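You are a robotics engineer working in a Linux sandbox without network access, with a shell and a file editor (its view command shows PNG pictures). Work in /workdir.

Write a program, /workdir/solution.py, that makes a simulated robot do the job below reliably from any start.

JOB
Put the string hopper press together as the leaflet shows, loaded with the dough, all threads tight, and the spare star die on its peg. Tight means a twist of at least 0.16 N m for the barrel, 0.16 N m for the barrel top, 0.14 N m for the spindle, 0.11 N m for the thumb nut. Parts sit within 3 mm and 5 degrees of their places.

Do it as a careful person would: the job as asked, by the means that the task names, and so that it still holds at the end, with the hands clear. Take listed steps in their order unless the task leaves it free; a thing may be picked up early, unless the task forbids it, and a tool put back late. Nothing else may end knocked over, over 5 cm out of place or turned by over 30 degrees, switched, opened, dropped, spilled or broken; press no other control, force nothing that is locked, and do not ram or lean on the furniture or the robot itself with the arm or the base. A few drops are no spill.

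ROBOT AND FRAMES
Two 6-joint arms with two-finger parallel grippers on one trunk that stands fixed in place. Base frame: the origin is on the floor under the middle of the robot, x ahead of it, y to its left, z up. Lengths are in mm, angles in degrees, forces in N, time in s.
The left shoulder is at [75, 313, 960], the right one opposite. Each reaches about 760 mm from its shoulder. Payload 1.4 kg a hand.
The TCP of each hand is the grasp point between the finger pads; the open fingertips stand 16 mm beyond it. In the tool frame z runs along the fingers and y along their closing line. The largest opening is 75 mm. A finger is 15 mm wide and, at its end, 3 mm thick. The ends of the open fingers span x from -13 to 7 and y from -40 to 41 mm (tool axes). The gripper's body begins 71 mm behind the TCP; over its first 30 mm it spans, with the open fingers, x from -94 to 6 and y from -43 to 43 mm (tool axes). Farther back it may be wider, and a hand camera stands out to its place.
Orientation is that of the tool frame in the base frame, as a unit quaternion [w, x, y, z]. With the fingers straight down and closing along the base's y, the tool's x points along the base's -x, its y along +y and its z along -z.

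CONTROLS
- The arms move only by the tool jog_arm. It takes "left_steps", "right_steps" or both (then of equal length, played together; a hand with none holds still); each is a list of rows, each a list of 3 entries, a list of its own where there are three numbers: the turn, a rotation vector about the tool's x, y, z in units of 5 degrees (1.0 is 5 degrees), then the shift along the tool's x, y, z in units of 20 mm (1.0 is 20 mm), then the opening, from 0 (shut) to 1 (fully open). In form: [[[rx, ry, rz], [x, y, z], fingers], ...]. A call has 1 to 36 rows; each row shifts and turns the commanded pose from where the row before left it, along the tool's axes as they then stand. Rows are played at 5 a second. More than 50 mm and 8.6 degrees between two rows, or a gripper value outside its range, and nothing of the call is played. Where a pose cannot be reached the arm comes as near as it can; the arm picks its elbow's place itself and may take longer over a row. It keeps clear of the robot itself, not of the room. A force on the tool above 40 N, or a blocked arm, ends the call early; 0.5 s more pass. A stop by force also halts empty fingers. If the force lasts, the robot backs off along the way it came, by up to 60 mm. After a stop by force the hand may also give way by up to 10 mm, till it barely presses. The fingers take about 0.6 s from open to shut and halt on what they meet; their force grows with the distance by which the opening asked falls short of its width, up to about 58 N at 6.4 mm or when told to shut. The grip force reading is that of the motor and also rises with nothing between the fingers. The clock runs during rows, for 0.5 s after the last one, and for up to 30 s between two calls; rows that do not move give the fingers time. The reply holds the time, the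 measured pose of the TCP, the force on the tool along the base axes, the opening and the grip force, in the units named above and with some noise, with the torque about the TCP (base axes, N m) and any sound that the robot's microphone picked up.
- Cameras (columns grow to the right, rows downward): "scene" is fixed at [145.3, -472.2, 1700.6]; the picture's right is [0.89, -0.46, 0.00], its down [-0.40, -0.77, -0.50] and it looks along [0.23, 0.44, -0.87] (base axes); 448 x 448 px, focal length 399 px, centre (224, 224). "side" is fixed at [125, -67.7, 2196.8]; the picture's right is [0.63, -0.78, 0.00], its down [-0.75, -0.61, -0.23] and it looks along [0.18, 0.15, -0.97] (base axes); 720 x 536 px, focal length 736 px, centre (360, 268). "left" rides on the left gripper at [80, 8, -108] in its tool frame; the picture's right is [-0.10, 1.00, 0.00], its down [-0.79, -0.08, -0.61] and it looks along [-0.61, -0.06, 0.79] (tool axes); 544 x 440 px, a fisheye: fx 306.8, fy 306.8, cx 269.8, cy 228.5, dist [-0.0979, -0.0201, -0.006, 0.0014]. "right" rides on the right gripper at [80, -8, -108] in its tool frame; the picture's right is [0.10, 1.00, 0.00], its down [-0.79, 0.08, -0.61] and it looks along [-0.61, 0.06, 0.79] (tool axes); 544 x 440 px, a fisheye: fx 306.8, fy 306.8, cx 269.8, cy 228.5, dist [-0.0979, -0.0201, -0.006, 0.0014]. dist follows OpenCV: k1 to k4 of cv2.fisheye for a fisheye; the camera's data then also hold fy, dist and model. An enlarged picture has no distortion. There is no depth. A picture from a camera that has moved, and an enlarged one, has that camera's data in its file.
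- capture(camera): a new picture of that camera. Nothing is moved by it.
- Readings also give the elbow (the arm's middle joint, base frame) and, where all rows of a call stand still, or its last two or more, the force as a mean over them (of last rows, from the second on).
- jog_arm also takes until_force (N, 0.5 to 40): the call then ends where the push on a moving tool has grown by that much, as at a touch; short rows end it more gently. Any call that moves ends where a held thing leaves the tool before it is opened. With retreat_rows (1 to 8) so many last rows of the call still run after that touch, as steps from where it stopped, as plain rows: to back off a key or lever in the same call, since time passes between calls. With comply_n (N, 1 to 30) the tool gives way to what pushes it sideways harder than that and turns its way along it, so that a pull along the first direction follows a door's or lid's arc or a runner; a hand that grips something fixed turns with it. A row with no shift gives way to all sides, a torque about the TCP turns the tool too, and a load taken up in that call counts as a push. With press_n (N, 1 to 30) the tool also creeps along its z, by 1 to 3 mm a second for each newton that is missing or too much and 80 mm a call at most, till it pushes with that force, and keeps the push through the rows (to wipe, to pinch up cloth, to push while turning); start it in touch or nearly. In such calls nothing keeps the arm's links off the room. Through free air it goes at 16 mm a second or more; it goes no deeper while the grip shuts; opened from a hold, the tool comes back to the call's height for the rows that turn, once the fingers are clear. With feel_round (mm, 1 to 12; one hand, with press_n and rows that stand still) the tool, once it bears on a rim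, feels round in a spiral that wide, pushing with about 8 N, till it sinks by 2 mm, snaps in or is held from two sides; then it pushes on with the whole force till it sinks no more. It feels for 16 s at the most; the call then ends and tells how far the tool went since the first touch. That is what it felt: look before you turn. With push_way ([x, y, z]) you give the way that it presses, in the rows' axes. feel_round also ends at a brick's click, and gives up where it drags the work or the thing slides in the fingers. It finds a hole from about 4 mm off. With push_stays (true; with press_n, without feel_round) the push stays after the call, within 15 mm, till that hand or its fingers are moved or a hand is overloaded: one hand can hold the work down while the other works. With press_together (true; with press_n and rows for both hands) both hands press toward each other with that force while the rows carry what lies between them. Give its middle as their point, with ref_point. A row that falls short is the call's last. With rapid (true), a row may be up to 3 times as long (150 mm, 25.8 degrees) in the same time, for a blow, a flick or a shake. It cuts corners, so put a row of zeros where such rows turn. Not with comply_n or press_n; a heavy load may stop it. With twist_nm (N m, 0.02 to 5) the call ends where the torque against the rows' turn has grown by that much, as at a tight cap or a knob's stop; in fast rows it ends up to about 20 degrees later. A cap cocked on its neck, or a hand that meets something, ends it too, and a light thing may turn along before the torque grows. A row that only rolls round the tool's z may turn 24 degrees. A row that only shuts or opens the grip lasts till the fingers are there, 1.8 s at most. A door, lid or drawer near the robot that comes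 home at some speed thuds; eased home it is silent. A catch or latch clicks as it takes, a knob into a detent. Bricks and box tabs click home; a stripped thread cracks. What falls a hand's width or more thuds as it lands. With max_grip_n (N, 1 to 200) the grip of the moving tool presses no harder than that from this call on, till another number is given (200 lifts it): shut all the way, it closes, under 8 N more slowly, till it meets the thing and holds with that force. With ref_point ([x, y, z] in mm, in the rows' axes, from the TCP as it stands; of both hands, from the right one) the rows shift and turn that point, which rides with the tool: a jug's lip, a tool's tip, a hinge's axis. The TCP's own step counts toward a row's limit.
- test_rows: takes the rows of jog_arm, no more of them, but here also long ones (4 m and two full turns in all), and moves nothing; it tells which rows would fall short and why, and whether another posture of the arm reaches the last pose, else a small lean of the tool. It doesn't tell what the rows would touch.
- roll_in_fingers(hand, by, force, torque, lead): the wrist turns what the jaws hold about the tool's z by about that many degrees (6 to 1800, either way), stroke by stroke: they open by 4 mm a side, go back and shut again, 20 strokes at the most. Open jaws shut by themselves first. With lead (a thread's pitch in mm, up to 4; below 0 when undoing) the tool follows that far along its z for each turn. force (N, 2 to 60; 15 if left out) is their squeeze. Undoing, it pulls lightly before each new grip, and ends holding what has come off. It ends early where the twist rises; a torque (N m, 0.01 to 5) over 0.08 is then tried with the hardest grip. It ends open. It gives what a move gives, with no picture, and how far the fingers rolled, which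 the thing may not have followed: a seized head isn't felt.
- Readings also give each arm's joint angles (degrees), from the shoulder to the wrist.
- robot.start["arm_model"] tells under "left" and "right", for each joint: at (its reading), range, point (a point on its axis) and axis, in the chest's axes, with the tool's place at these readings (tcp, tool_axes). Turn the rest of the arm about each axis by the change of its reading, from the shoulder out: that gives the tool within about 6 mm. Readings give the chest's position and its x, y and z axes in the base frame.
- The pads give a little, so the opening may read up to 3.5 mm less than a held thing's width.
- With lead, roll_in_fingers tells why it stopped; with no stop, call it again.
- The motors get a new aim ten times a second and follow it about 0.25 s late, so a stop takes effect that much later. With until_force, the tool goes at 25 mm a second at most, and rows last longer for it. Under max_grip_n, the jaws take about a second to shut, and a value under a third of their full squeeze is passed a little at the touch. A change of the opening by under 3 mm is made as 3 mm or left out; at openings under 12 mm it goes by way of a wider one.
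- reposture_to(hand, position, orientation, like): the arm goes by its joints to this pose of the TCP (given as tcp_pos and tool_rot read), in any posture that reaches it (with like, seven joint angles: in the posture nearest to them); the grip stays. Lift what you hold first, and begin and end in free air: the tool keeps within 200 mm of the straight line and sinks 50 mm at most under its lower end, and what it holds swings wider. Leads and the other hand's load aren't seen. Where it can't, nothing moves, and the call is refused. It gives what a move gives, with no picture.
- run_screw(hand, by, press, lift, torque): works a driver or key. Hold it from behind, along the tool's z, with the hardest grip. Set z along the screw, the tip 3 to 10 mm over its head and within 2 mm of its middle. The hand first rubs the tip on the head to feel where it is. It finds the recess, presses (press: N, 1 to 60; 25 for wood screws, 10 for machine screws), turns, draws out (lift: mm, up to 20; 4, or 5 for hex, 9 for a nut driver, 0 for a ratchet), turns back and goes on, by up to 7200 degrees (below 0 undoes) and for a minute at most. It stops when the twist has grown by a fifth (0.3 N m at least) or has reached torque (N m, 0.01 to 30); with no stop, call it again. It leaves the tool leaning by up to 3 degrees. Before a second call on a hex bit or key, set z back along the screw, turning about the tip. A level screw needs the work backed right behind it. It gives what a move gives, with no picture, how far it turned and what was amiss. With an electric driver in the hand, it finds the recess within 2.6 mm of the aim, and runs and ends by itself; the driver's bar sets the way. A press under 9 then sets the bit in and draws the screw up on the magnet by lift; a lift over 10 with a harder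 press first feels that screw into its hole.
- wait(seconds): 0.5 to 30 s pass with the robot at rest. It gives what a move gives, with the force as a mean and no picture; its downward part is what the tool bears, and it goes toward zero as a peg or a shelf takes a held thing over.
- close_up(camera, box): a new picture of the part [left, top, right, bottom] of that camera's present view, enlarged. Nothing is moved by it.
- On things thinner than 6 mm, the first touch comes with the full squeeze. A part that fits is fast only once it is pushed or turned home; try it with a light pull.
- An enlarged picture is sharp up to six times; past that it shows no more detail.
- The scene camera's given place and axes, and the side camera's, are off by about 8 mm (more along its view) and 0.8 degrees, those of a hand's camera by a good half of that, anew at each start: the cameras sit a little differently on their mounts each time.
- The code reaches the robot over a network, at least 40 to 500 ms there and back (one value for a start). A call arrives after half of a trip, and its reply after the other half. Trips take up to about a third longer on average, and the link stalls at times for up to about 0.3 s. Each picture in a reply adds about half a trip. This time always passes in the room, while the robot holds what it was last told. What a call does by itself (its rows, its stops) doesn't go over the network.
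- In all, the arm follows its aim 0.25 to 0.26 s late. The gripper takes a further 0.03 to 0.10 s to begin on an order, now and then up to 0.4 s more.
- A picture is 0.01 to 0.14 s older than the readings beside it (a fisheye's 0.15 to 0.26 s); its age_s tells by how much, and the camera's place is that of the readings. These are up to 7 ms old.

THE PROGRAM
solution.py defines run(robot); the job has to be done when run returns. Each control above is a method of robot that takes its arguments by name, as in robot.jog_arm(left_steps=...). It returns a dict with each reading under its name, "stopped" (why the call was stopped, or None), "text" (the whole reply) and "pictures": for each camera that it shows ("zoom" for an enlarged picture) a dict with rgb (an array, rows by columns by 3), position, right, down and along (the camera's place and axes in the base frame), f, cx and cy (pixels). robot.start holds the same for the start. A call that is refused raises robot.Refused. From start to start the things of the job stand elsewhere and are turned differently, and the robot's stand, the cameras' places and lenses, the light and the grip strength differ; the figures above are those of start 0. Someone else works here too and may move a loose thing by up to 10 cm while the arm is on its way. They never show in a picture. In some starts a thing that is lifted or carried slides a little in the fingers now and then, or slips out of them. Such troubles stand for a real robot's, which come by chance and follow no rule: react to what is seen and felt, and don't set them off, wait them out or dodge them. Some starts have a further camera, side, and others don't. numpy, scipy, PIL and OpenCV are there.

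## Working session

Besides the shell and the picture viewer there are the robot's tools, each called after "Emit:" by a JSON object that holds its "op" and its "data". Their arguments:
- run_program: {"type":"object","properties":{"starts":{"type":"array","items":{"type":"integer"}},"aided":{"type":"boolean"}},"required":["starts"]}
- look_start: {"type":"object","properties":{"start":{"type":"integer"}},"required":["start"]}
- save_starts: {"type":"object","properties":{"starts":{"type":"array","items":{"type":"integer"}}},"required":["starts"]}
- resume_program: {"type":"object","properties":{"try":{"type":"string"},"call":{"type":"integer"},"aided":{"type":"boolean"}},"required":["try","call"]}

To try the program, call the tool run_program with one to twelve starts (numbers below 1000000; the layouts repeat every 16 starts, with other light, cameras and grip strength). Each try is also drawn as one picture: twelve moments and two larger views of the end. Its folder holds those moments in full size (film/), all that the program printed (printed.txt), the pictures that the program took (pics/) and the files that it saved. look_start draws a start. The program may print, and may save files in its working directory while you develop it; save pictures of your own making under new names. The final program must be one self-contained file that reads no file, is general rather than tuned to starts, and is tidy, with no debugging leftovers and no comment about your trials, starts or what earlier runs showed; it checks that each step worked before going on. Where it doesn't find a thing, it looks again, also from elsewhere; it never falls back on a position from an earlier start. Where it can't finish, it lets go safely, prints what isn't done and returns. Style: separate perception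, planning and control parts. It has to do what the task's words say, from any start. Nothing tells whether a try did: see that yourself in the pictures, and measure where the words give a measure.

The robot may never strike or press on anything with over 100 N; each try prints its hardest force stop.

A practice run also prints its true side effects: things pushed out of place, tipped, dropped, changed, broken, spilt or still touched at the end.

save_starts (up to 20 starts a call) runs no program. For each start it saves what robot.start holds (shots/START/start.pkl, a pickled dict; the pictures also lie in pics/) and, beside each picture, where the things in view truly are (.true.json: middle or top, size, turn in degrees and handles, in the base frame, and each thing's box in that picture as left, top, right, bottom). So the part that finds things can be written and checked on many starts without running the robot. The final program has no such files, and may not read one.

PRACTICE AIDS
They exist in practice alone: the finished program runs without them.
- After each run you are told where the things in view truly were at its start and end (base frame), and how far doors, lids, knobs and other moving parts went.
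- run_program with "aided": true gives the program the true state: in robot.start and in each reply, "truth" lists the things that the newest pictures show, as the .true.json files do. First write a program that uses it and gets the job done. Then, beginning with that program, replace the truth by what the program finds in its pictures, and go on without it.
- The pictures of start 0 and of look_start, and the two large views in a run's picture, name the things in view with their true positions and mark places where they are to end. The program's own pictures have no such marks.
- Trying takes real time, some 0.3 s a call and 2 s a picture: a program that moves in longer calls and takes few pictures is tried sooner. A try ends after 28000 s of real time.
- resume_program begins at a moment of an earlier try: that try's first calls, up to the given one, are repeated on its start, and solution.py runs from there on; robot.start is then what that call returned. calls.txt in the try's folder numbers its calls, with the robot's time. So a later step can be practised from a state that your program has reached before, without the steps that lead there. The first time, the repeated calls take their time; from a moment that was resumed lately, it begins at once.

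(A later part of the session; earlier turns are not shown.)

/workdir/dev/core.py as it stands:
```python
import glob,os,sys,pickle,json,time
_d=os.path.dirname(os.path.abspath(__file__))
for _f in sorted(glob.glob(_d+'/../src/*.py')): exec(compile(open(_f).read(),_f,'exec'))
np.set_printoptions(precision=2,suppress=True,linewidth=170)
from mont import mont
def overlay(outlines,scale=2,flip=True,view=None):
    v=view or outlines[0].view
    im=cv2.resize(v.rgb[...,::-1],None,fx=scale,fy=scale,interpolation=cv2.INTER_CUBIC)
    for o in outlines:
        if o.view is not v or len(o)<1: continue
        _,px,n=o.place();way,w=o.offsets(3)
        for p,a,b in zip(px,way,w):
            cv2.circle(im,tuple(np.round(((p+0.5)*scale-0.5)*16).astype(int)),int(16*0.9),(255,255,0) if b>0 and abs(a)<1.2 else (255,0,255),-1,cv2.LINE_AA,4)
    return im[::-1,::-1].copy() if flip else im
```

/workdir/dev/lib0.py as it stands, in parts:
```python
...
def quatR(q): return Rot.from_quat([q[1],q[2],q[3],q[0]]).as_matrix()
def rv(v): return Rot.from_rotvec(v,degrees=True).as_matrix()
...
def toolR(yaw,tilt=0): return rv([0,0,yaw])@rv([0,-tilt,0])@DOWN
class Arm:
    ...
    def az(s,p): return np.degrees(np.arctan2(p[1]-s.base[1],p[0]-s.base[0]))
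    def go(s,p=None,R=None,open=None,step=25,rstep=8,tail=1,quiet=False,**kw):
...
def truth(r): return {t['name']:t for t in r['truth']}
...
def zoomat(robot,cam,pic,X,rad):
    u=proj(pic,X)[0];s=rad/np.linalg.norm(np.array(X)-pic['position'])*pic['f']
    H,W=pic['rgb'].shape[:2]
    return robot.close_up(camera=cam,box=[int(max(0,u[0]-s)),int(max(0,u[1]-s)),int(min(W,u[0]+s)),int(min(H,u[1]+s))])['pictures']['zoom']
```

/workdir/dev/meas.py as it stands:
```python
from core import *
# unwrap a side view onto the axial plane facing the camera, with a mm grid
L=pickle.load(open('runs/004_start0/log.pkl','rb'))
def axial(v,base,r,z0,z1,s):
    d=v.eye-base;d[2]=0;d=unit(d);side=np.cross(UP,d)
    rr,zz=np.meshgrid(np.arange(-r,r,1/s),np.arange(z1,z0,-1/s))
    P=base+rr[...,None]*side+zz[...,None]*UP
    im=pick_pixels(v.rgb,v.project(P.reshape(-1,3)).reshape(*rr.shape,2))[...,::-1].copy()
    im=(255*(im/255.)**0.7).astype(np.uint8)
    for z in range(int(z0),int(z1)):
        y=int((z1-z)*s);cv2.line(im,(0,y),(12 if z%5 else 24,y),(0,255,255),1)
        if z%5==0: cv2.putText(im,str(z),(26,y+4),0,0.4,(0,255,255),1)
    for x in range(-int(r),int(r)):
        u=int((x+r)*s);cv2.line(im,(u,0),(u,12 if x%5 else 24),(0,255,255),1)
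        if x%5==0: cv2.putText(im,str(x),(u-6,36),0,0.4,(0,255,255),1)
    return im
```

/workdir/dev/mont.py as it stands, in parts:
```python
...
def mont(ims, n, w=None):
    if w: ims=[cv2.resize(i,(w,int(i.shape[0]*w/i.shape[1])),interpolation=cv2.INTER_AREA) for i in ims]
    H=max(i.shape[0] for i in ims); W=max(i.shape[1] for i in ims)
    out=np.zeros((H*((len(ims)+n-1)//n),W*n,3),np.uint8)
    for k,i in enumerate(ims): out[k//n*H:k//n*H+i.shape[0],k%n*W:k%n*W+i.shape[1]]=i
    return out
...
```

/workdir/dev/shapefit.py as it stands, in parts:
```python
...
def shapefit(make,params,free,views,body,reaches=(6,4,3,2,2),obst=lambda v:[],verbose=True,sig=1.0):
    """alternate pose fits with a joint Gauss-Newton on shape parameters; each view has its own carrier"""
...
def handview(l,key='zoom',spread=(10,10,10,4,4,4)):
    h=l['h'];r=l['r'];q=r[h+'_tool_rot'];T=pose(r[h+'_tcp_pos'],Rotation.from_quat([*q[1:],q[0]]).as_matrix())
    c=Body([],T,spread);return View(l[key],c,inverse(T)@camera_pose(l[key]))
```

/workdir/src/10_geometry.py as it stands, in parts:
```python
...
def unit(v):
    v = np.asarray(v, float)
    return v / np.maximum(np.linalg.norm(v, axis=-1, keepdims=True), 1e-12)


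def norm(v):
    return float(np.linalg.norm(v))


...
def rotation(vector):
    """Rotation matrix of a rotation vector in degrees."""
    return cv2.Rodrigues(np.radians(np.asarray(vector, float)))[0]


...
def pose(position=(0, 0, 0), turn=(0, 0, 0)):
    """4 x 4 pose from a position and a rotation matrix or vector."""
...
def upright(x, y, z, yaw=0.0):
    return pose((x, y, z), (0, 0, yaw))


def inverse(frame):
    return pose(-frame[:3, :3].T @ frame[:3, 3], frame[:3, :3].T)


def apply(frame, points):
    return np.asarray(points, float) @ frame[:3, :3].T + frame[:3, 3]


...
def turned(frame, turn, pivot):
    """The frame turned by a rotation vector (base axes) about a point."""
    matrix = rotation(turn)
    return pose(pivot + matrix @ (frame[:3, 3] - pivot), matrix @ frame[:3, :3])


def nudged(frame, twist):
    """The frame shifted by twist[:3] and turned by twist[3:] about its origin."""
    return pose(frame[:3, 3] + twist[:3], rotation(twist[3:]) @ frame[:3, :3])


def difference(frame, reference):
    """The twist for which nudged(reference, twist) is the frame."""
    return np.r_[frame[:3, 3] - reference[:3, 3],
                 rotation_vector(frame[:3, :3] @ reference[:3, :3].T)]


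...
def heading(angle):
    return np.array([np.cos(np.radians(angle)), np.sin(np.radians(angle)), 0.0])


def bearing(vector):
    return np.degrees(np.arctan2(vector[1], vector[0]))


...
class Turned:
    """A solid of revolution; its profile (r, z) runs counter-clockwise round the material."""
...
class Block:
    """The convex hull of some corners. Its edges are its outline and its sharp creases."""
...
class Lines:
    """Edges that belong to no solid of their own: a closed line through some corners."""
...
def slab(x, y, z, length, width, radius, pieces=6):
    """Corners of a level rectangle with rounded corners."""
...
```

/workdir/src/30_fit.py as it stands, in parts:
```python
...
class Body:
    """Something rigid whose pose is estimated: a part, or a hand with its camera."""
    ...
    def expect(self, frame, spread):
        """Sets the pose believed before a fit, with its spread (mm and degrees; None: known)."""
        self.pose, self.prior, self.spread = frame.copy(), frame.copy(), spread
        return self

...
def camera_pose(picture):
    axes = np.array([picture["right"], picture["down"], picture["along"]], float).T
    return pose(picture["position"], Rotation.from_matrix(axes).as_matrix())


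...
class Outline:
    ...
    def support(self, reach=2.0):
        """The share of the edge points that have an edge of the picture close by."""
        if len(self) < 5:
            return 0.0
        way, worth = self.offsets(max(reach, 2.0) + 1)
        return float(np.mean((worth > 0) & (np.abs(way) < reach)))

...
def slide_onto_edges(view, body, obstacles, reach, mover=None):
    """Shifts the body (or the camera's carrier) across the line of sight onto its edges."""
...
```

View /workdir/dev/m.png

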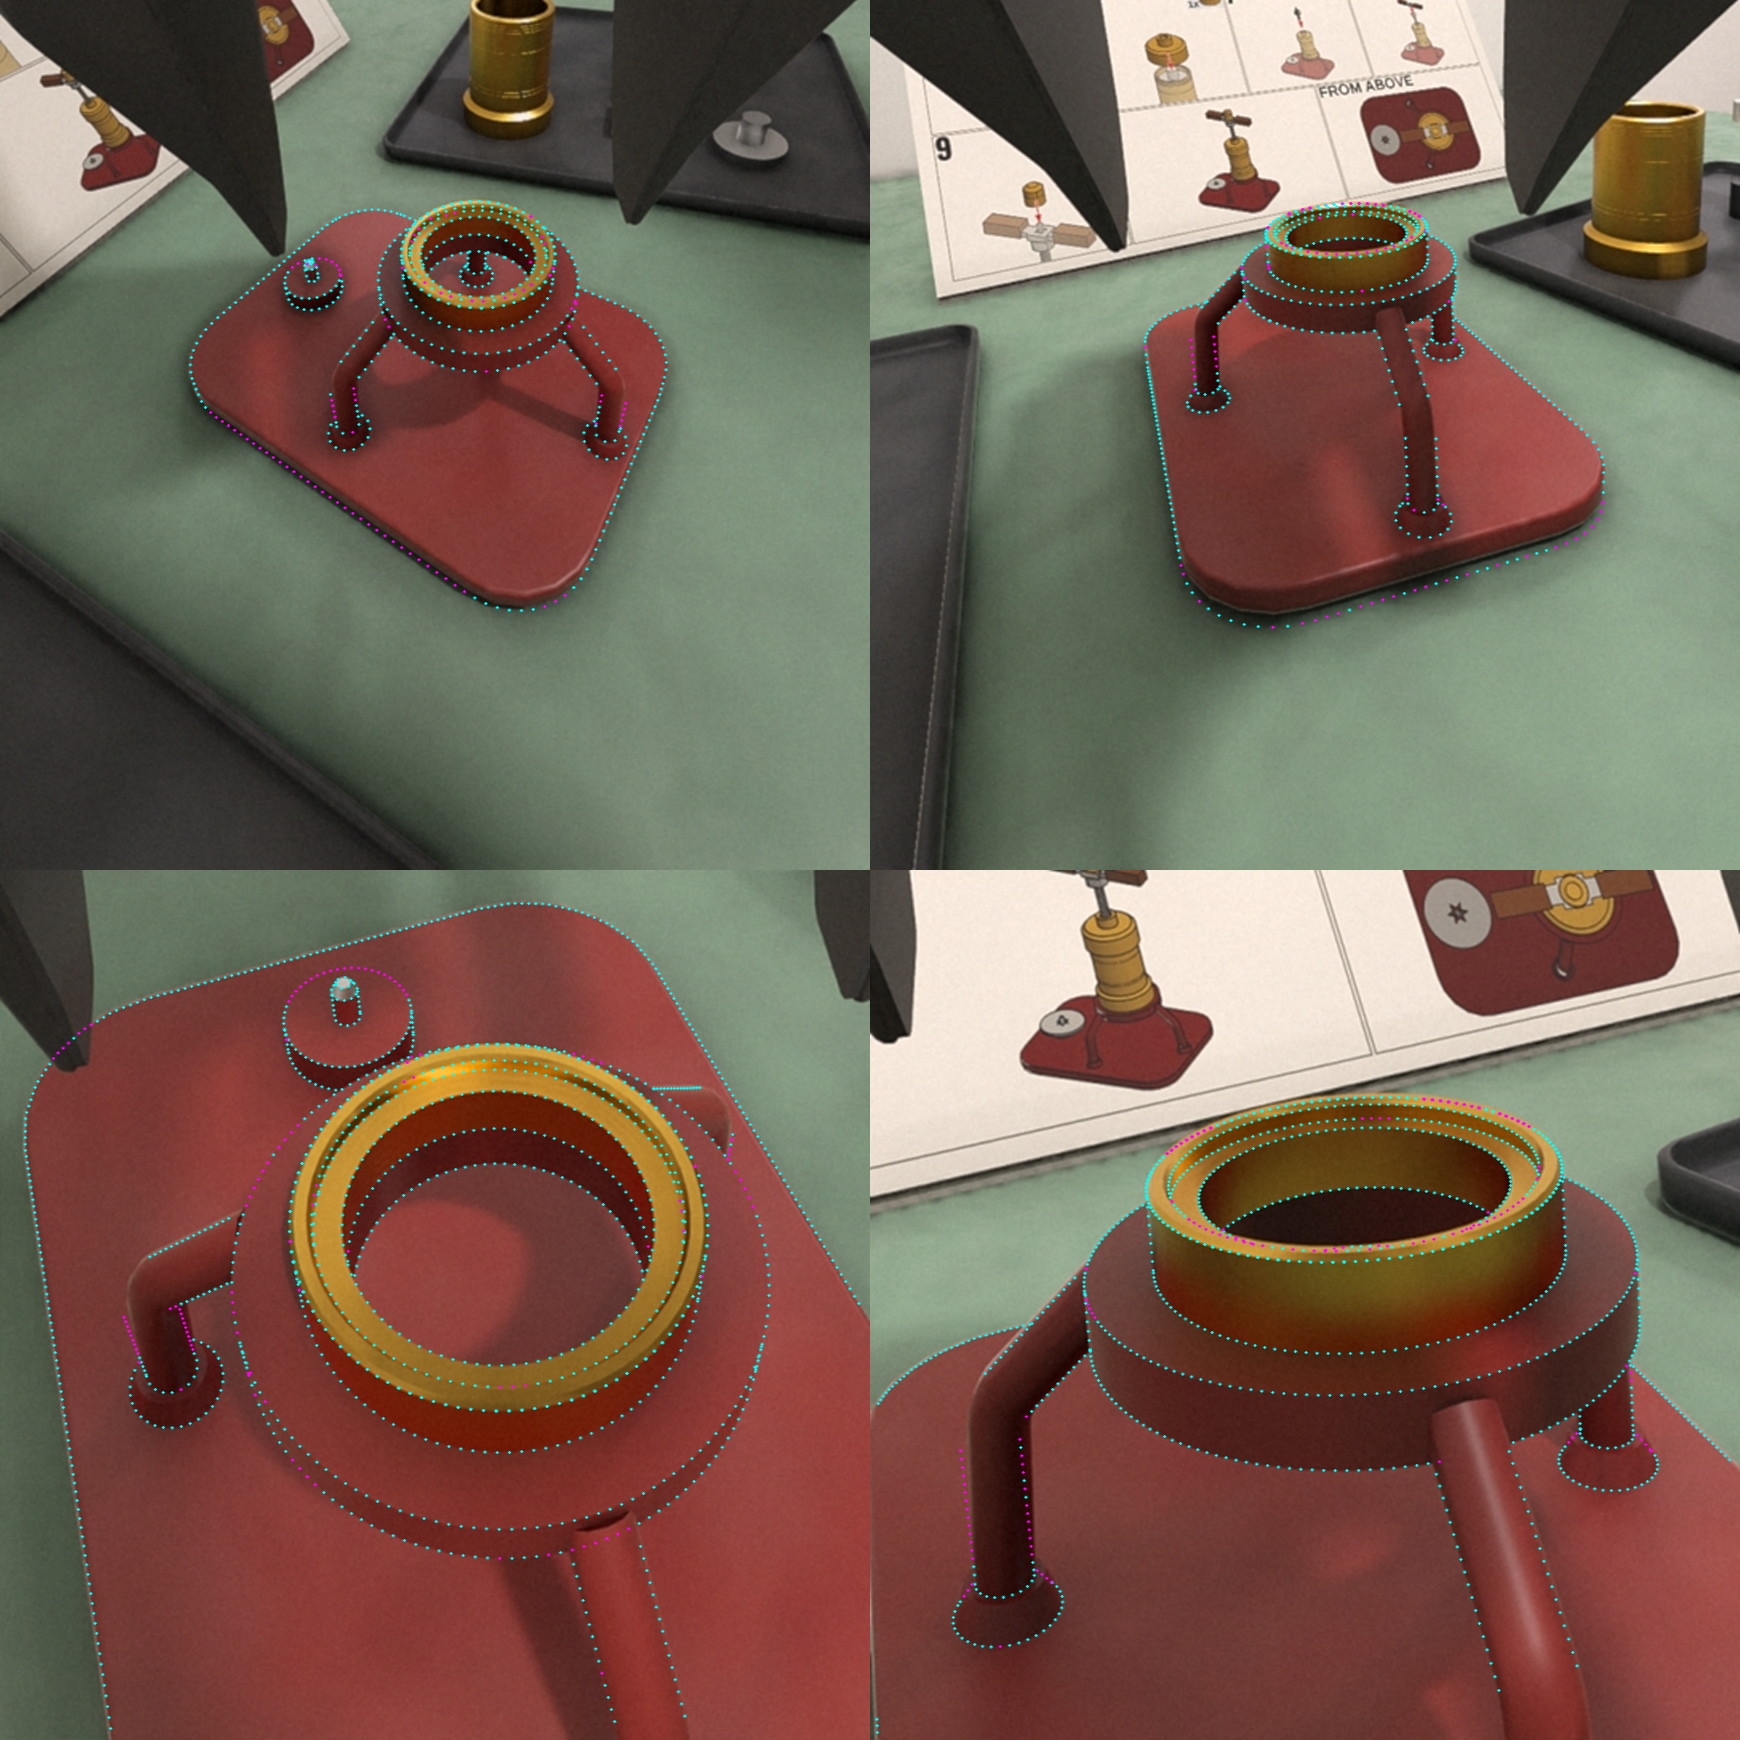

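```bash
cd /workdir; cat > dev/s1.py <<'EOF'
from shapefit import *
from meas import axial,L
def stand(P):
    g=type('o',(),P)
    sh=[Block(slab(-g.cx,0,g.pb,184-2*g.pc,136-2*g.pc,g.cr-g.pc)+slab(-g.cx,0,g.pb+g.pc,184,136,g.cr)+slab(-g.cx,0,g.ph-g.pc,184,136,g.cr)+slab(-g.cx,0,g.ph,184-2*g.pc,136-2*g.pc,g.cr-g.pc),crease=60),
      Turned([(g.bi,g.f0),(g.fr,g.f0),(g.fr,g.f1),(g.ro,g.f1),(g.ro,82-g.rc),(g.ro-g.rc2,82),(g.ri+g.ic,82),(g.ri,82-g.ic),(g.ri,g.seat),(g.bi,g.seat),(g.bi,g.f1)]),
      Turned([(0,g.ph),(g.pr,g.ph),(g.pr,g.pz),(g.gr,g.pz),(g.gr,g.gz),(g.tr,g.tz),(0,g.tz)],pose((-g.px,0,0)))]
    for a in (0,120,240):
        h=heading(a);sh+=[rod(h*g.l0+UP*18,h*g.l1+UP*38,g.lw),rod(h*g.l3+UP*46,h*g.l2+UP*60,g.lw),Turned([(0,g.ph),(g.fo,g.ph),(g.ft,g.fz),(0,g.fz)],pose(h*g.lr))]
    return sh
P=dict(pb=2,cx=25,cr=30,ph=11.5,pc=1.2,bi=20.4,f0=61,fr=36,f1=70,ro=27,rc=0.9,rc2=0.9,ic=0.5,ri=24.1,seat=79,pr=13,pz=19.3,gr=2.5,gz=27.2,tr=1.3,tz=29.5,px=89.4,lr=56,l0=55.7,l1=54.5,l3=52,lw=4.2,l2=38.5,fo=8,ft=5.5,fz=15.5)
if __name__=='__main__':
    b=Body(stand(P),upright(520,114,720,172)@pose((25,0,0)))
    V=[handview(l) for l in L[:8]]
    V[7].carrier.pose=nudged(V[7].carrier.pose,np.array([3.5,9,-1,2,.4,2.3]))
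    for v in V:
        slide_onto_edges(v,b,[],40,v.carrier);fit([(v,b)],reaches=(16,10,6,4))
    outs=shapefit(stand,P,list(P),V,b,(6,6,4,4,3,3,2,2,2),sig=1)
    for v in V: print(difference(v.carrier.pose,v.carrier.prior))
    ims=[overlay([outs[i]],1.5) for i in (6,7)]
    # raw axial unwraps of the other parts
    T={'brass':(444,320,734,28,-3,8),'star':(449,424,734,28,-3,8),'dough':(569,418,724,30,-5,60),'top':(590,335,724,36,-5,42),'barrel':(556,-93,724,36,-5,90),'spindle':(569,-197,724,20,0,95),'spindletop':(569,-197,724,18,55,95),'piston':(403,-112,724,28,-5,30),'nut':(416,-216,724,18,-5,30)}
    cv2.imwrite('dev/m.png',mont(ims,2))
EOF
python3 dev/s1.py
cat > dev/s2.py <<'EOF'
from shapefit import *
from meas import axial,L
def G(P): return type('o',(),P)
def star(ro,ri,a,z): return [heading(a+30*i)*(ri if i%2 else ro)+UP*z for i in range(12)]
M={}
def brass(P):
    g=G(P);return [Turned([(0,0),(g.r-g.c,0),(g.r,g.c),(g.r,g.h-g.c),(g.r-g.c,g.h),(0,g.h)])]
M['brass']=brass,dict(r=23.5,h=3,c=0.5),['h','c'],(444,320,734,-93),(8,9)
def stardie(P):
    g=G(P);return [Turned([(0,0),(g.r,0),(g.r,g.h),(0,g.h)]),Lines(star(g.ro,g.ri,g.a,g.h))]
M['star']=stardie,dict(r=23.5,h=3,ro=7,ri=3.2,a=0),['h','ro','ri','a'],(449,424,734,-93),(10,11)
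def dough(P):
    g=G(P);return [Turned([(0,0),(g.r-g.b,0),(g.r,g.b),(g.r,g.h-g.c),(g.r-g.c2,g.h),(0,g.h)])]
M['dough']=dough,dict(r=20.5,h=54,c=2.5,c2=2.2,b=2),['r','c','c2','b'],(569,418,724,0),(12,13)
def top(P):
    g=G(P);return [Turned([(27,0),(g.r,0),(g.r,g.z1),(g.r2,g.z2),(g.br,g.z2),(g.br,g.h),(g.hc,g.h),(g.hr,g.hz),(g.hr,18),(27,18)])]
M['top']=top,dict(r=30.5,z1=21,r2=27,z2=24,br=10,h=36,hc=6.3,hr=5,hz=35),['z1','r2','z2','br','h','hc','hr','hz'],(590,335,724,0),(14,15)
def barrel(P):
    g=G(P);return [Turned([(27.5,0),(g.r,0),(g.r,g.z1),(g.w,g.z2),(g.w,g.z3),(g.t1,g.h),(g.t2,g.h),(g.i,g.z4),(g.i,12),(27.5,12)])]
M['barrel']=barrel,dict(r=31,z1=15,w=26,z2=19,z3=81,t1=25,h=82,t2=23,i=22.2,z4=81),['r','z1','w','z2','z3','t1','t2','i','z4'],(556,-93,724,0),(16,17)
def spindle(P):
    g=G(P);return [Turned([(0,22),(g.r,22),(g.r,g.c0),(g.cr,g.c0),(g.cr,g.c1),(g.sr,g.c1),(g.sr,g.sz),(g.tr,90),(0,90)],plain=(1,)),Block(slab(0,0,g.c1,g.w,g.w,0)+slab(0,0,g.sq,g.w,g.w,0)),Turned([(g.hi,0),(g.ho,0),(g.ho,g.hz),(g.hi,g.hz)])]
M['spindle']=spindle,dict(r=4.8,c0=58,cr=11.7,c1=70,sr=3,sz=88.5,tr=2,w=9,sq=78,hi=6,ho=11,hz=22),['r','c0','cr','c1','sr','sz','tr','w','sq','hi','ho','hz'],(569,-197,724,-83),(18,19,20,21)
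def piston(P):
    g=G(P);return [Turned([(0,0),(g.r,0),(g.r,g.z),(g.k,g.z),(g.k,g.h),(0,g.h)])]
M['piston']=piston,dict(r=21.5,z=7,k=7.5,h=24),['z','k','h'],(403,-112,724,0),(24,25)
def nut(P):
    g=G(P);return [Turned([(0,0),(g.r,0),(g.r,g.z0),(g.r2,g.z0+.3),(g.r2,g.z),(g.k,24),(0,24)],plain=(3,))]
M['nut']=nut,dict(r=11,r2=10.8,z0=11,z=19.5,k=6),['r','r2','z0','z','k'],(416,-216,724,0),(26,27)
def handle(P):
    g=G(P);sh=[]
    for s in (-1,1):
        x=s*(62+g.x0)/2;l=62-g.x0;c=g.c
        sh.append(Block(slab(x,0,0,l-2*c,g.w-2*c,1,2)+slab(x,0,c,l,g.w,c+1,2)+slab(x,0,15-c,l,g.w,c+1,2)+slab(x,0,15,l-2*c,g.w-2*c,1,2),crease=89))
        sh.append(Block(slab(s*(g.x0+g.hx/2)/2,0,g.b0,g.x0-g.hx/2,g.bw,0)+slab(s*(g.x0+g.hx/2)/2,0,g.b1,g.x0-g.hx/2,g.bw,0)))
    sh+=[Block(slab(0,0,g.h0,g.hx,g.hy,0)+slab(0,0,g.h1,g.hx,g.hy,0)),Lines(slab(0,0,g.h1,g.hole,g.hole,0))]
    return sh
M['handle']=handle,dict(x0=20,w=18,c=2,hx=22,hy=22,h0=3,h1=12,b0=4,b1=11,bw=14,hole=10),['x0','w','c','hx','hy','h0','h1','b0','b1','bw','hole'],(483,-152,724,-83),(22,23)
if __name__=='__main__':
    ims=[]
    for name in sys.argv[1:]:
        make,P,free,at,idx=M[name]
        b=Body(make(P),upright(*at));V=[handview(L[i],spread=(10,10,10,1.5,1.5,1.5)) for i in idx]
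        for v,i in zip(V,idx):
            if L[i]['h']=='left': v.carrier.expect(nudged(v.carrier.pose,np.array([2,6,-1,2,1,2.3])),v.carrier.spread)
            else: v.carrier.spread=(10,10,10,3,3,3)
            slide_onto_edges(v,b,[],130,v.carrier);fit([(v,b)],reaches=(24,16,16,10,10,6,4))
        print(name);outs=shapefit(make,P,free,V,b,(14,10,10,8,6,6,4,4,3,3,2,2,2),sig=1.5)
        for v in V: print('   ',difference(v.carrier.pose,v.carrier.prior))
        ims+=[overlay([o],1.3)[70:-70,70:-70] for o in outs[-2:]]
    cv2.imwrite('dev/m2.png',mont(ims,4))
EOF
python3 dev/s2.py brass star dough top barrel spindle piston nut handle; python3 -c "
import cv2
a=cv2.imread('dev/m2.png');cv2.imwrite('dev/m2.png',cv2.resize(a,None,fx=.75,fy=.75,interpolation=cv2.INTER_AREA))"
```

```text
pb=2.03(0.28) cx=25.08(0.13) cr=30.03(0.20) ph=11.63(0.12) pc=1.43(0.17) bi=20.46(0.03) f0=60.94(0.04) fr=36.13(0.04) f1=69.93(0.03) ro=27.09(0.03) rc=0.86(0.03) rc2=0.58(0.02) ic=0.71(0.02) ri=24.15(0.03) seat=79.02(0.02) pr=13.05(0.04) pz=19.62(0.12) gr=2.70(0.03) gz=27.64(0.14) tr=1.45(0.06) tz=29.77(0.14) px=89.28(0.15) lr=56.24(0.08) l0=55.99(0.12) l1=54.52(0.12) l3=52.73(0.16) lw=4.22(0.03) l2=38.80(0.15) fo=7.93(0.06) ft=5.96(0.08) fz=16.67(0.14)
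  support [0.85 0.88 0.88 0.87 0.91 0.94 0.89 0.84]
[ 4.42  5.95 -1.78  2.2   0.96  2.21]
[ 3.94  8.98 -2.26  2.4   0.4   2.24]
[ 2.03  1.37 -1.69  2.05  1.74  2.15]
[ 4.09  6.32 -4.52  0.82  1.37  2.62]
[ 4.12  5.63 -1.43  2.42  0.96  2.28]
[ 3.    4.41 -3.99  0.84  1.51  2.55]
[ 3.82  9.09 -1.41  1.95  0.35  2.39]
[ 3.79  9.05 -1.06  2.18  0.24  2.26]
brass
h=0.00(0.03) c=0.00(0.01)
  support [0.87 0.54]
    [ 0.42 -4.23 -2.32 -0.64  0.47 -0.  ]
    [-0.28 -3.75 -1.5  -2.19  0.84 -0.06]
star
h=2.99(0.04) ro=7.26(0.13) ri=3.32(0.06) a=0.22(0.88)
  support [0.95 0.97]
    [ 0.97 -8.52 -1.45 -1.59  0.9  -0.37]
    [ 0.66 -7.82 -2.85 -2.75  0.64  0.04]
dough
r=20.75(0.05) c=3.09(0.10) c2=2.05(0.07) b=2.02(0.17)
  support [0.71 0.89]
    [-4.22 -6.22  0.85 -1.43  0.22 -0.1 ]
    [-4.22 -6.38 -1.75 -2.64  0.59 -0.18]
top
z1=20.22(0.08) r2=26.42(0.04) z2=24.40(0.09) br=11.17(0.04) h=36.49(0.10) hc=5.30(0.15) hr=5.37(0.13) hz=35.22(0.16)
  support [0.78 0.88]
    [-1.61 -4.35  1.65 -1.01  0.89 -0.05]
    [-2.98 -4.26 -1.12 -2.39  0.78 -0.14]
barrel
r=30.87(0.08) z1=14.87(0.10) w=26.67(0.06) z2=18.02(0.11) z3=81.14(0.09) t1=26.65(0.08) t2=22.51(0.07) i=22.52(0.07) z4=81.97(0.06)
  support [0.88 0.82]
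    [-2.7  -8.16  6.76 -1.57  0.94 -0.17]
    [-8.27 -8.9  -0.2  -0.43 -0.15 -0.82]
spindle
r=4.80(1.50) c0=60.01(0.10) cr=11.73(0.04) c1=71.82(0.08) sr=1.96(0.05) sz=89.98(0.08) tr=1.96(0.05) w=8.18(0.06) sq=79.23(0.09) hi=6.25(0.05) ho=10.81(0.05) hz=21.98(0.12)
  support [0.89 0.87 0.71 0.66]
    [-1.96 -1.48  2.11 -1.1   1.07 -2.43]
    [-1.91 -5.75  0.7  -0.7   1.6   0.7 ]
    [-1.44 -3.6   1.2  -1.16  1.18 -2.33]
    [-1.57 -6.63 -1.89 -0.42  0.68  2.41]
piston
z=6.73(0.07) k=7.96(0.03) h=22.60(0.10)
  support [0.81 0.91]
    [ 1.48 -7.41  1.97 -1.7   0.2  -0.27]
    [ 0.31 -7.84 -0.56 -1.31  0.61 -0.36]
nut
r=10.98(0.05) r2=10.78(0.05) z0=11.88(0.06) z=20.00(0.05) k=6.01(0.04)
  support [0.77 0.85]
    [-1.22 -4.15  5.3  -1.05  0.69 -0.04]
    [-2.8  -5.28  1.97 -0.64  0.74 -0.29]
handle
x0=20.18(0.16) w=17.69(0.32) c=2.63(0.28) hx=21.81(0.19) hy=21.85(0.30) h0=7.17(0.26) h1=7.30(0.16) b0=6.24(0.31) b1=6.34(0.19) bw=14.04(0.25) hole=9.81(0.19)
  support [0.98 0.88]
    [-0.6  -6.35  6.19 -1.8   0.87 -1.13]
    [-3.33 -3.4   4.17 -1.08  0.31 -1.01]
```

View /workdir/dev/m2.png

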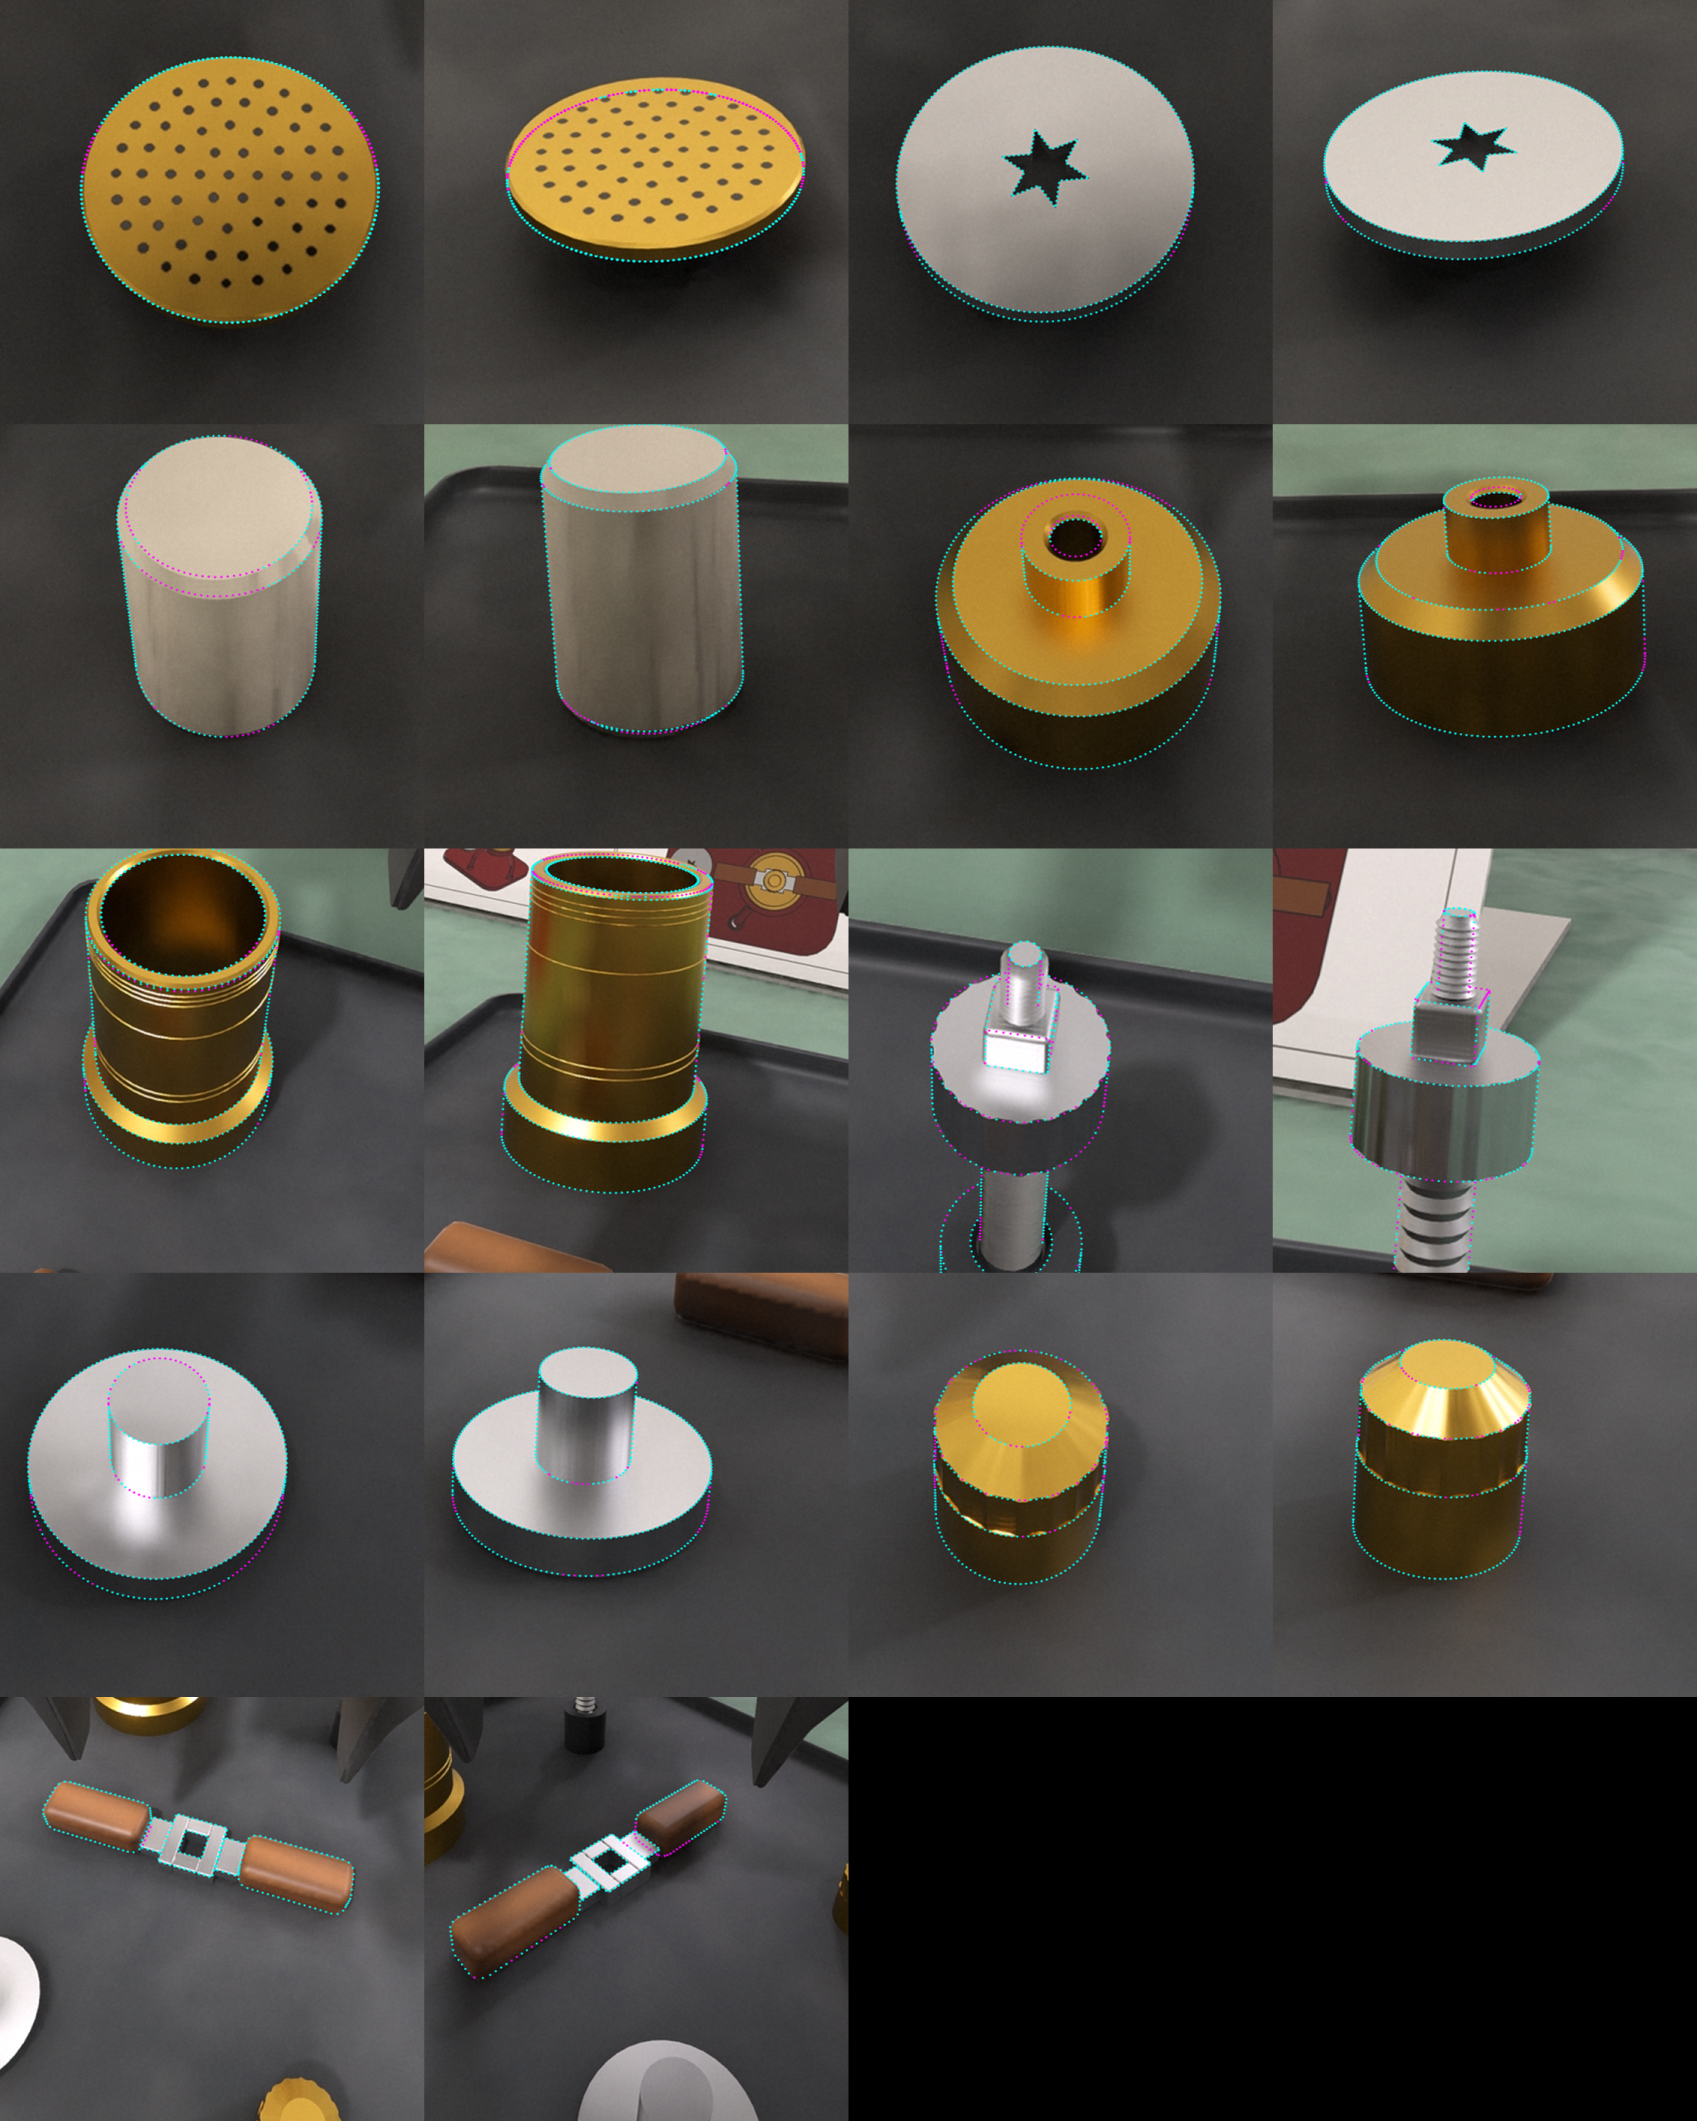

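```bash
cd /workdir; cat > src/20_models.py <<'EOF'


# ======================================================================
# The kit: each part in its own frame, z up from its underside (mm)
# ======================================================================

PIXEL_MIDDLE = 0.5
FIELD_ANGLE = 1.25
EDGE_CONTRAST = 12.0
FAINTEST_EDGE = 0.2
EDGE_NOISE = 1.2

PLATE = (-25.0, 183.6, 135.6, 30.0)     # middle along x, length, width, corner radius
PEG_X = -89.1


def stand_shapes():
    x, length, width, corner = PLATE
    levels = ((2.0, 1.4), (3.4, 0.0), (10.3, 0.0), (11.7, 1.4))
    plate = [c for z, cut in levels
             for c in slab(x, 0, z, length - 2 * cut, width - 2 * cut, corner - cut)]
    shapes = [
        Block(plate, crease=60),
        Turned([(20.4, 61), (36.03, 61), (36.03, 70), (27.02, 70), (27.02, 81.15), (26.4, 82),
                (24.8, 82), (24.1, 81.3), (24.1, 79), (20.4, 79), (20.4, 70)], plain=(5, 7)),
        Turned([(0, 11.7), (13, 11.7), (13, 19.8), (2.7, 19.8), (2.7, 27.8), (1.45, 29.9),
                (0, 29.9)], pose((PEG_X, 0, 0)))]
    for out in map(heading, (0, 120, 240)):
        shapes += [rod(out * 55.85 + UP * 18, out * 54.4 + UP * 38, 4.2),
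                   rod(out * 52.6 + UP * 46, out * 38.7 + UP * 60, 4.2),
                   Turned([(0, 11.7), (7.9, 11.7), (5.95, 16.7), (0, 16.7)], pose(out * 56.1))]
    return shapes
EOF
cat > src/40_kin.py <<'EOF'


# ======================================================================
# Planning: the arms' kinematics
# ======================================================================

def tool_frame(position, yaw, tilt):
    """The fingers point down, tilted by so many degrees toward the bearing yaw."""
    return pose(position, rotation((0, 0, yaw)) @ rotation((0, 180 - tilt, 0)))


class Chain:
    """One arm's joints."""

    def __init__(self, model, chest):
        self.used = [i for i, (low, high) in enumerate(model["range"]) if high > low]
        self.zero = np.array(model["at"], float)[self.used]
        self.low, self.high = np.array(model["range"], float)[self.used].T
        self.points = apply(chest, model["point"])[self.used]
        self.axes = unit(np.array(model["axis"], float)[self.used]) @ chest[:3, :3].T
        axes = Rotation.from_matrix(np.array(model["tool_axes"], float).T).as_matrix()
        self.tool = chest @ pose(model["tcp"], axes)
        self.base = self.points[0] * (1, 1, 0)

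    def forward(self, joints):
        """The tool's pose, the twist of the tool for a degree of each joint, the joints' places."""
        frame, points, axes = np.eye(4), [], []
        for point, axis, change in zip(self.points, self.axes, joints - self.zero):
            points.append(apply(frame, point))
            axes.append(frame[:3, :3] @ axis)
            frame = frame @ turned(np.eye(4), axis * change, point)
        tool, points, axes = frame @ self.tool, np.array(points), np.array(axes)
        rates = np.c_[np.radians(np.cross(axes, tool[:3, 3] - points)), axes].T
        return tool, rates, points

    def solve(self, target, joints=None, margin=0.0):
        """Joint angles for this pose of the tool, or None if it is out of reach."""
        if joints is None:
            side = np.sign(self.axes[0, 2])
            joints = np.array([side * bearing(target[:3, 3] - self.base), 35, 85, 50, 90, 0.0])
        weights = np.array([1, 1, 1, 4, 4, 4.0])
        for _ in range(30):
            tool, rates, _ = self.forward(joints)
            miss, rates = difference(target, tool) * weights, rates * weights[:, None]
            if norm(miss) < 0.02:
                return joints
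            change = np.linalg.solve(rates.T @ rates + 0.02 * np.eye(6), rates.T @ miss)
            change *= min(1.0, 30 / max(np.abs(change).max(), 1e-9))
            low = self.low + margin
            low[2] = max(low[2], STRAIGHT_ELBOW + 2 * margin)
            joints = np.clip(joints + change, low, self.high - margin)
        return None


STRAIGHT_ELBOW = 20.0
EOF
cat > dev/e4.py <<'EOF'
def run(robot):
    T=truth(robot.start);log=[];rng=np.random.default_rng(1)
    s=T['press stand'];X=np.array(s['centre'])+heading(s['yaw'])*10
    arms={h:Arm(robot,h) for h in ('left','right')}
    for h,A in arms.items():
        A.go([300,420 if h=='left' else -420,980],toolR(0,10),quiet=True,step=40)
    for h,A in arms.items():
        ch=Chain(robot.start['arm_model'][h],pose(robot.start['chest position']));sg=1 if h=='left' else -1
        pic0=robot.start['pictures'][h];mount=inverse(pose(robot.start[h+'_tcp_pos'],quatR(robot.start[h+'_tool_rot'])))@camera_pose(pic0)
        n=0
        while n<36:
            if n%3==2:
                p=A.cp+rng.normal(size=3)*6;R=rv(rng.normal(size=3)*2)@A.cR
            else:
                R=rv(rng.normal(size=3)*3)@toolR(A.az(X)+rng.uniform(-70,70),rng.uniform(-5,45))
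                ray=R@unit([rng.uniform(-.5,-.05),rng.uniform(-.3,.3),0.9]);p=X-ray*rng.uniform(230,400)-R@mount[:3,3]
            if p[2]<860 or p[0]>500 or p[0]<220 or sg*p[1]<-150 or ch.solve(pose(p,R),margin=6) is None: continue
            n+=1
            A.go(p,R,tail=2,quiet=True,step=35)
            c=pose(A.p,A.R)@mount;pic=dict(pic0,position=c[:3,3],right=c[:3,0],down=c[:3,1],along=c[:3,2])
            z=zoomat(robot,h,pic,X,115);log.append(dict(zoom=z,r={k:v for k,v in A.r.items() if k!='truth'},h=h,cmd=pose(A.cp,A.cR)))
        A.go([300,420*sg,980],toolR(0,10),quiet=True,step=40)
    # finger views
    F=[];L=arms['left'];Rr=arms['right']
    Rr.go([330,-150,930],toolR(45,45),quiet=True,step=40,tail=2)
    for yaw,op in ((-45,1),(-45,0.3),(45,1),(0,1),(-100,1)):
        L.go([400,-30,900],toolR(yaw,10),open=op,quiet=True,step=40,tail=4)
        pic=robot.capture(camera='right')['pictures']['right']
        z=zoomat(robot,'right',pic,L.p+[0,0,35],85);F.append(dict(zoom=z,r={k:v for k,v in L.r.items() if k!='truth'},h='right'))
        z=robot.close_up(camera='left',box=[150,140,380,330])['pictures']['zoom'];F.append(dict(zoom=z,r={k:v for k,v in L.r.items() if k!='truth'},h='left'))
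    pickle.dump((log,F,{k:v for k,v in robot.start.items() if k!='pictures'}),open('log.pkl','wb'))
EOF
cat src/00* src/10* src/20* src/30* src/40* dev/lib0.py dev/e4.py > solution.py
```

```text
(no output)
```

Emit:
{"op": "run_program", "data": {"starts": [0,2], "aided": true}}

```text
start 0: the program ran to its end; ended at 184 s after 169 calls; force stops 0; side effects: none; picture: runs/006_start0/film.png
truly, at the start (base frame, mm): press stand middle [520.0, 114.0, 761.0], turned 172.0 degrees; brass die middle [444.0, 320.0, 735.0], turned -93.0 degrees; star die middle [449.0, 424.0, 735.0], turned -93.0 degrees; dough roll middle [569.0, 418.0, 751.0], turned -93.0 degrees; piston middle [403.0, -112.0, 736.0], turned -83.0 degrees; cross handle middle [483.0, -152.0, 731.0], turned -83.0 degrees; barrel middle [556.0, -93.0, 765.0], turned -83.0 degrees; barrel top middle [590.0, 335.0, 742.0], turned -64.0 degrees; spindle middle [569.0, -197.0, 769.0], turned -83.0 degrees; thumb nut middle [416.0, -216.0, 736.0], turned -83.0 degrees; yellow t-shirt middle [532.0, 700.0, 742.0], its own corners (two of the hem, then the upper outer ends) [[481.0, 676.0, 723.0], [536.0, 706.0, 722.0], [565.0, 638.0, 721.0], [488.0, 815.0, 721.0]], the middle of its top edge [578.0, 735.0, 722.0], 22% lying open; parts tray middle [512.0, 376.0, 727.0], turned -93.0 degrees; parts tray middle [484.0, -162.0, 733.0], turned -83.0 degrees
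truly, at the end (base frame, mm): press stand middle [520.0, 114.0, 761.0], turned 172.0 degrees; brass die middle [444.0, 320.0, 735.0], turned -93.0 degrees; star die middle [449.0, 424.0, 735.0], turned -93.0 degrees; dough roll middle [569.0, 418.0, 751.0], turned -93.0 degrees; piston middle [403.0, -112.0, 736.0], turned -83.0 degrees; cross handle middle [483.0, -152.0, 731.0], turned -83.0 degrees; barrel middle [556.0, -93.0, 765.0], turned -83.0 degrees; barrel top middle [590.0, 335.0, 742.0], turned -64.0 degrees; spindle middle [569.0, -197.0, 769.0], turned -83.0 degrees; thumb nut middle [416.0, -216.0, 736.0], turned -83.0 degrees; parts tray middle [484.0, -162.0, 733.0], turned -83.0 degrees; leaflet middle [816.0, 53.0, 853.0], turned -89.0 degrees; parts tray middle [512.0, 376.0, 727.0], turned -93.0 degrees

start 2: the program ran to its end; ended at 180 s after 169 calls; force stops 0; side effects: none; picture: runs/006_start2/film.png
truly, at the start (base frame, mm): press stand middle [490.0, 51.0, 761.0], turned 75.0 degrees; brass die middle [410.0, 252.0, 735.0], turned -91.0 degrees; star die middle [411.0, 357.0, 735.0], turned -91.0 degrees; dough roll middle [603.0, 370.0, 751.0], turned 15.0 degrees; piston middle [386.0, -156.0, 736.0], turned -92.0 degrees; cross handle middle [459.0, -208.0, 731.0], turned -92.0 degrees; barrel middle [541.0, -160.0, 765.0], turned -92.0 degrees; barrel top middle [563.0, 277.0, 742.0], turned 123.0 degrees; spindle middle [538.0, -265.0, 769.0], turned -92.0 degrees; thumb nut middle [383.0, -260.0, 736.0], turned -92.0 degrees; parts tray middle [459.0, -218.0, 733.0], turned -92.0 degrees; parts tray middle [476.0, 311.0, 727.0], turned -91.0 degrees; yellow t-shirt middle [532.0, 650.0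, 742.0], its own corners (two of the hem, then the upper outer ends) [[481.0, 626.0, 723.0], [536.0, 656.0, 722.0], [565.0, 588.0, 721.0], [488.0, 765.0, 721.0]], the middle of its top edge [578.0, 685.0, 722.0], 22% lying open
truly, at the end (base frame, mm): press stand middle [490.0, 51.0, 761.0], turned 75.0 degrees; brass die middle [410.0, 252.0, 735.0], turned -91.0 degrees; star die middle [411.0, 357.0, 735.0], turned -91.0 degrees; dough roll middle [603.0, 370.0, 751.0], turned 15.0 degrees; piston middle [386.0, -156.0, 736.0], turned -92.0 degrees; cross handle middle [459.0, -208.0, 731.0], turned -92.0 degrees; barrel middle [541.0, -160.0, 765.0], turned -92.0 degrees; barrel top middle [563.0, 277.0, 742.0], turned 123.0 degrees; spindle middle [538.0, -265.0, 769.0], turned -92.0 degrees; thumb nut middle [383.0, -260.0, 736.0], turned -92.0 degrees; parts tray middle [459.0, -218.0, 733.0], turned -92.0 degrees; parts tray middle [476.0, 311.0, 727.0], turned -91.0 degrees; leaflet middle [816.0, -27.0, 853.0], turned -88.0 degrees
```

```bash
cd /workdir; cat > dev/k1.py <<'EOF'
from shapefit import *
def redmask(rgb):
    c=cv2.GaussianBlur(rgb,(0,0),1).astype(float)+4;return (c[...,0]>1.45*c[...,1])&(c[...,1]<1.35*c[...,2])&(c[...,0]>40)
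out={}
for run in ('006_start0','006_start2'):
    log,F,st=pickle.load(open(f'runs/{run}/log.pkl','rb'))
    s=[t for t in st['truth'] if t['name']=='press stand'][0]
    b=Body(stand_shapes(),upright(*s['centre'][:2],720,s['yaw'])@pose((25,0,0)))
    D=[];prev={}
    for l in log:
        best=None
        for d0 in (prev.get(l['h']),np.zeros(6)):
            if d0 is None: continue
            v=handview(l);v.carrier.pose=nudged(v.carrier.pose,d0)
            slide_onto_edges(v,b,[],60,v.carrier);o=fit([(v,b)],reaches=(20,14,10,6,4,3,2,2))[0]
            sup=o.support(1.2)
            if best is None or sup>best[0]: best=sup,v
            if sup>0.8:break
        sup,v=best;d=difference(v.carrier.pose,v.carrier.prior)
        if sup>.75:prev[l['h']]=d
        D.append(dict(h=l['h'],sup=sup,true=v.carrier.pose,read=v.carrier.prior,r=l['r'],cmd=l['cmd'],mount=v.mount,cov=v.carrier.covariance))
    out[run]=(D,st)
    print(run,np.array([d['sup'] for d in D]))
pickle.dump(out,open('dev/k1.pkl','wb'))
log,F,st=pickle.load(open(f'runs/006_start0/log.pkl','rb'))
cv2.imwrite('dev/m.png',mont([(255*(f['zoom']['rgb'][::-1,::-1,::-1]/255.)**.6).astype(np.uint8) for f in [F[i] for i in (0,2,4,6,8,3)]],3,500))
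EOF
time python3 dev/k1.py
```

```text
006_start0 [0.89 0.9  0.9  0.85 0.86 0.88 0.91 0.91 0.92 0.88 0.9  0.9  0.84 0.92 0.93 0.85 0.9  0.9  0.91 0.91 0.91 0.91 0.84 0.82 0.9  0.89 0.9  0.87 0.91 0.9  0.88 0.92 0.9
 0.92 0.89 0.87 0.88 0.9  0.9  0.91 0.88 0.85 0.88 0.93 0.93 0.9  0.9  0.91 0.85 0.91 0.91 0.89 0.9  0.92 0.88 0.92 0.9  0.74 0.87 0.85 0.86 0.89 0.89 0.8  0.79 0.8
 0.91 0.68 0.86 0.92 0.91 0.91]
006_start2 [0.88 0.89 0.88 0.85 0.92 0.93 0.93 0.93 0.95 0.9  0.89 0.91 0.9  0.9  0.92 0.94 0.93 0.87 0.9  0.89 0.89 0.91 0.9  0.89 0.89 0.94 0.91 0.9  0.89 0.9  0.91 0.9  0.92
 0.91 0.92 0.91 0.92 0.87 0.9  0.87 0.87 0.78 0.86 0.91 0.92 0.92 0.9  0.9  0.87 0.91 0.9  0.92 0.92 0.89 0.91 0.91 0.94 0.89 0.9  0.89 0.75 0.93 0.92 0.92 0.87 0.91
 0.9  0.9  0.91 0.87 0.9  0.94]
real	0m13.084s
user	0m18.583s
sys	0m1.120s
```

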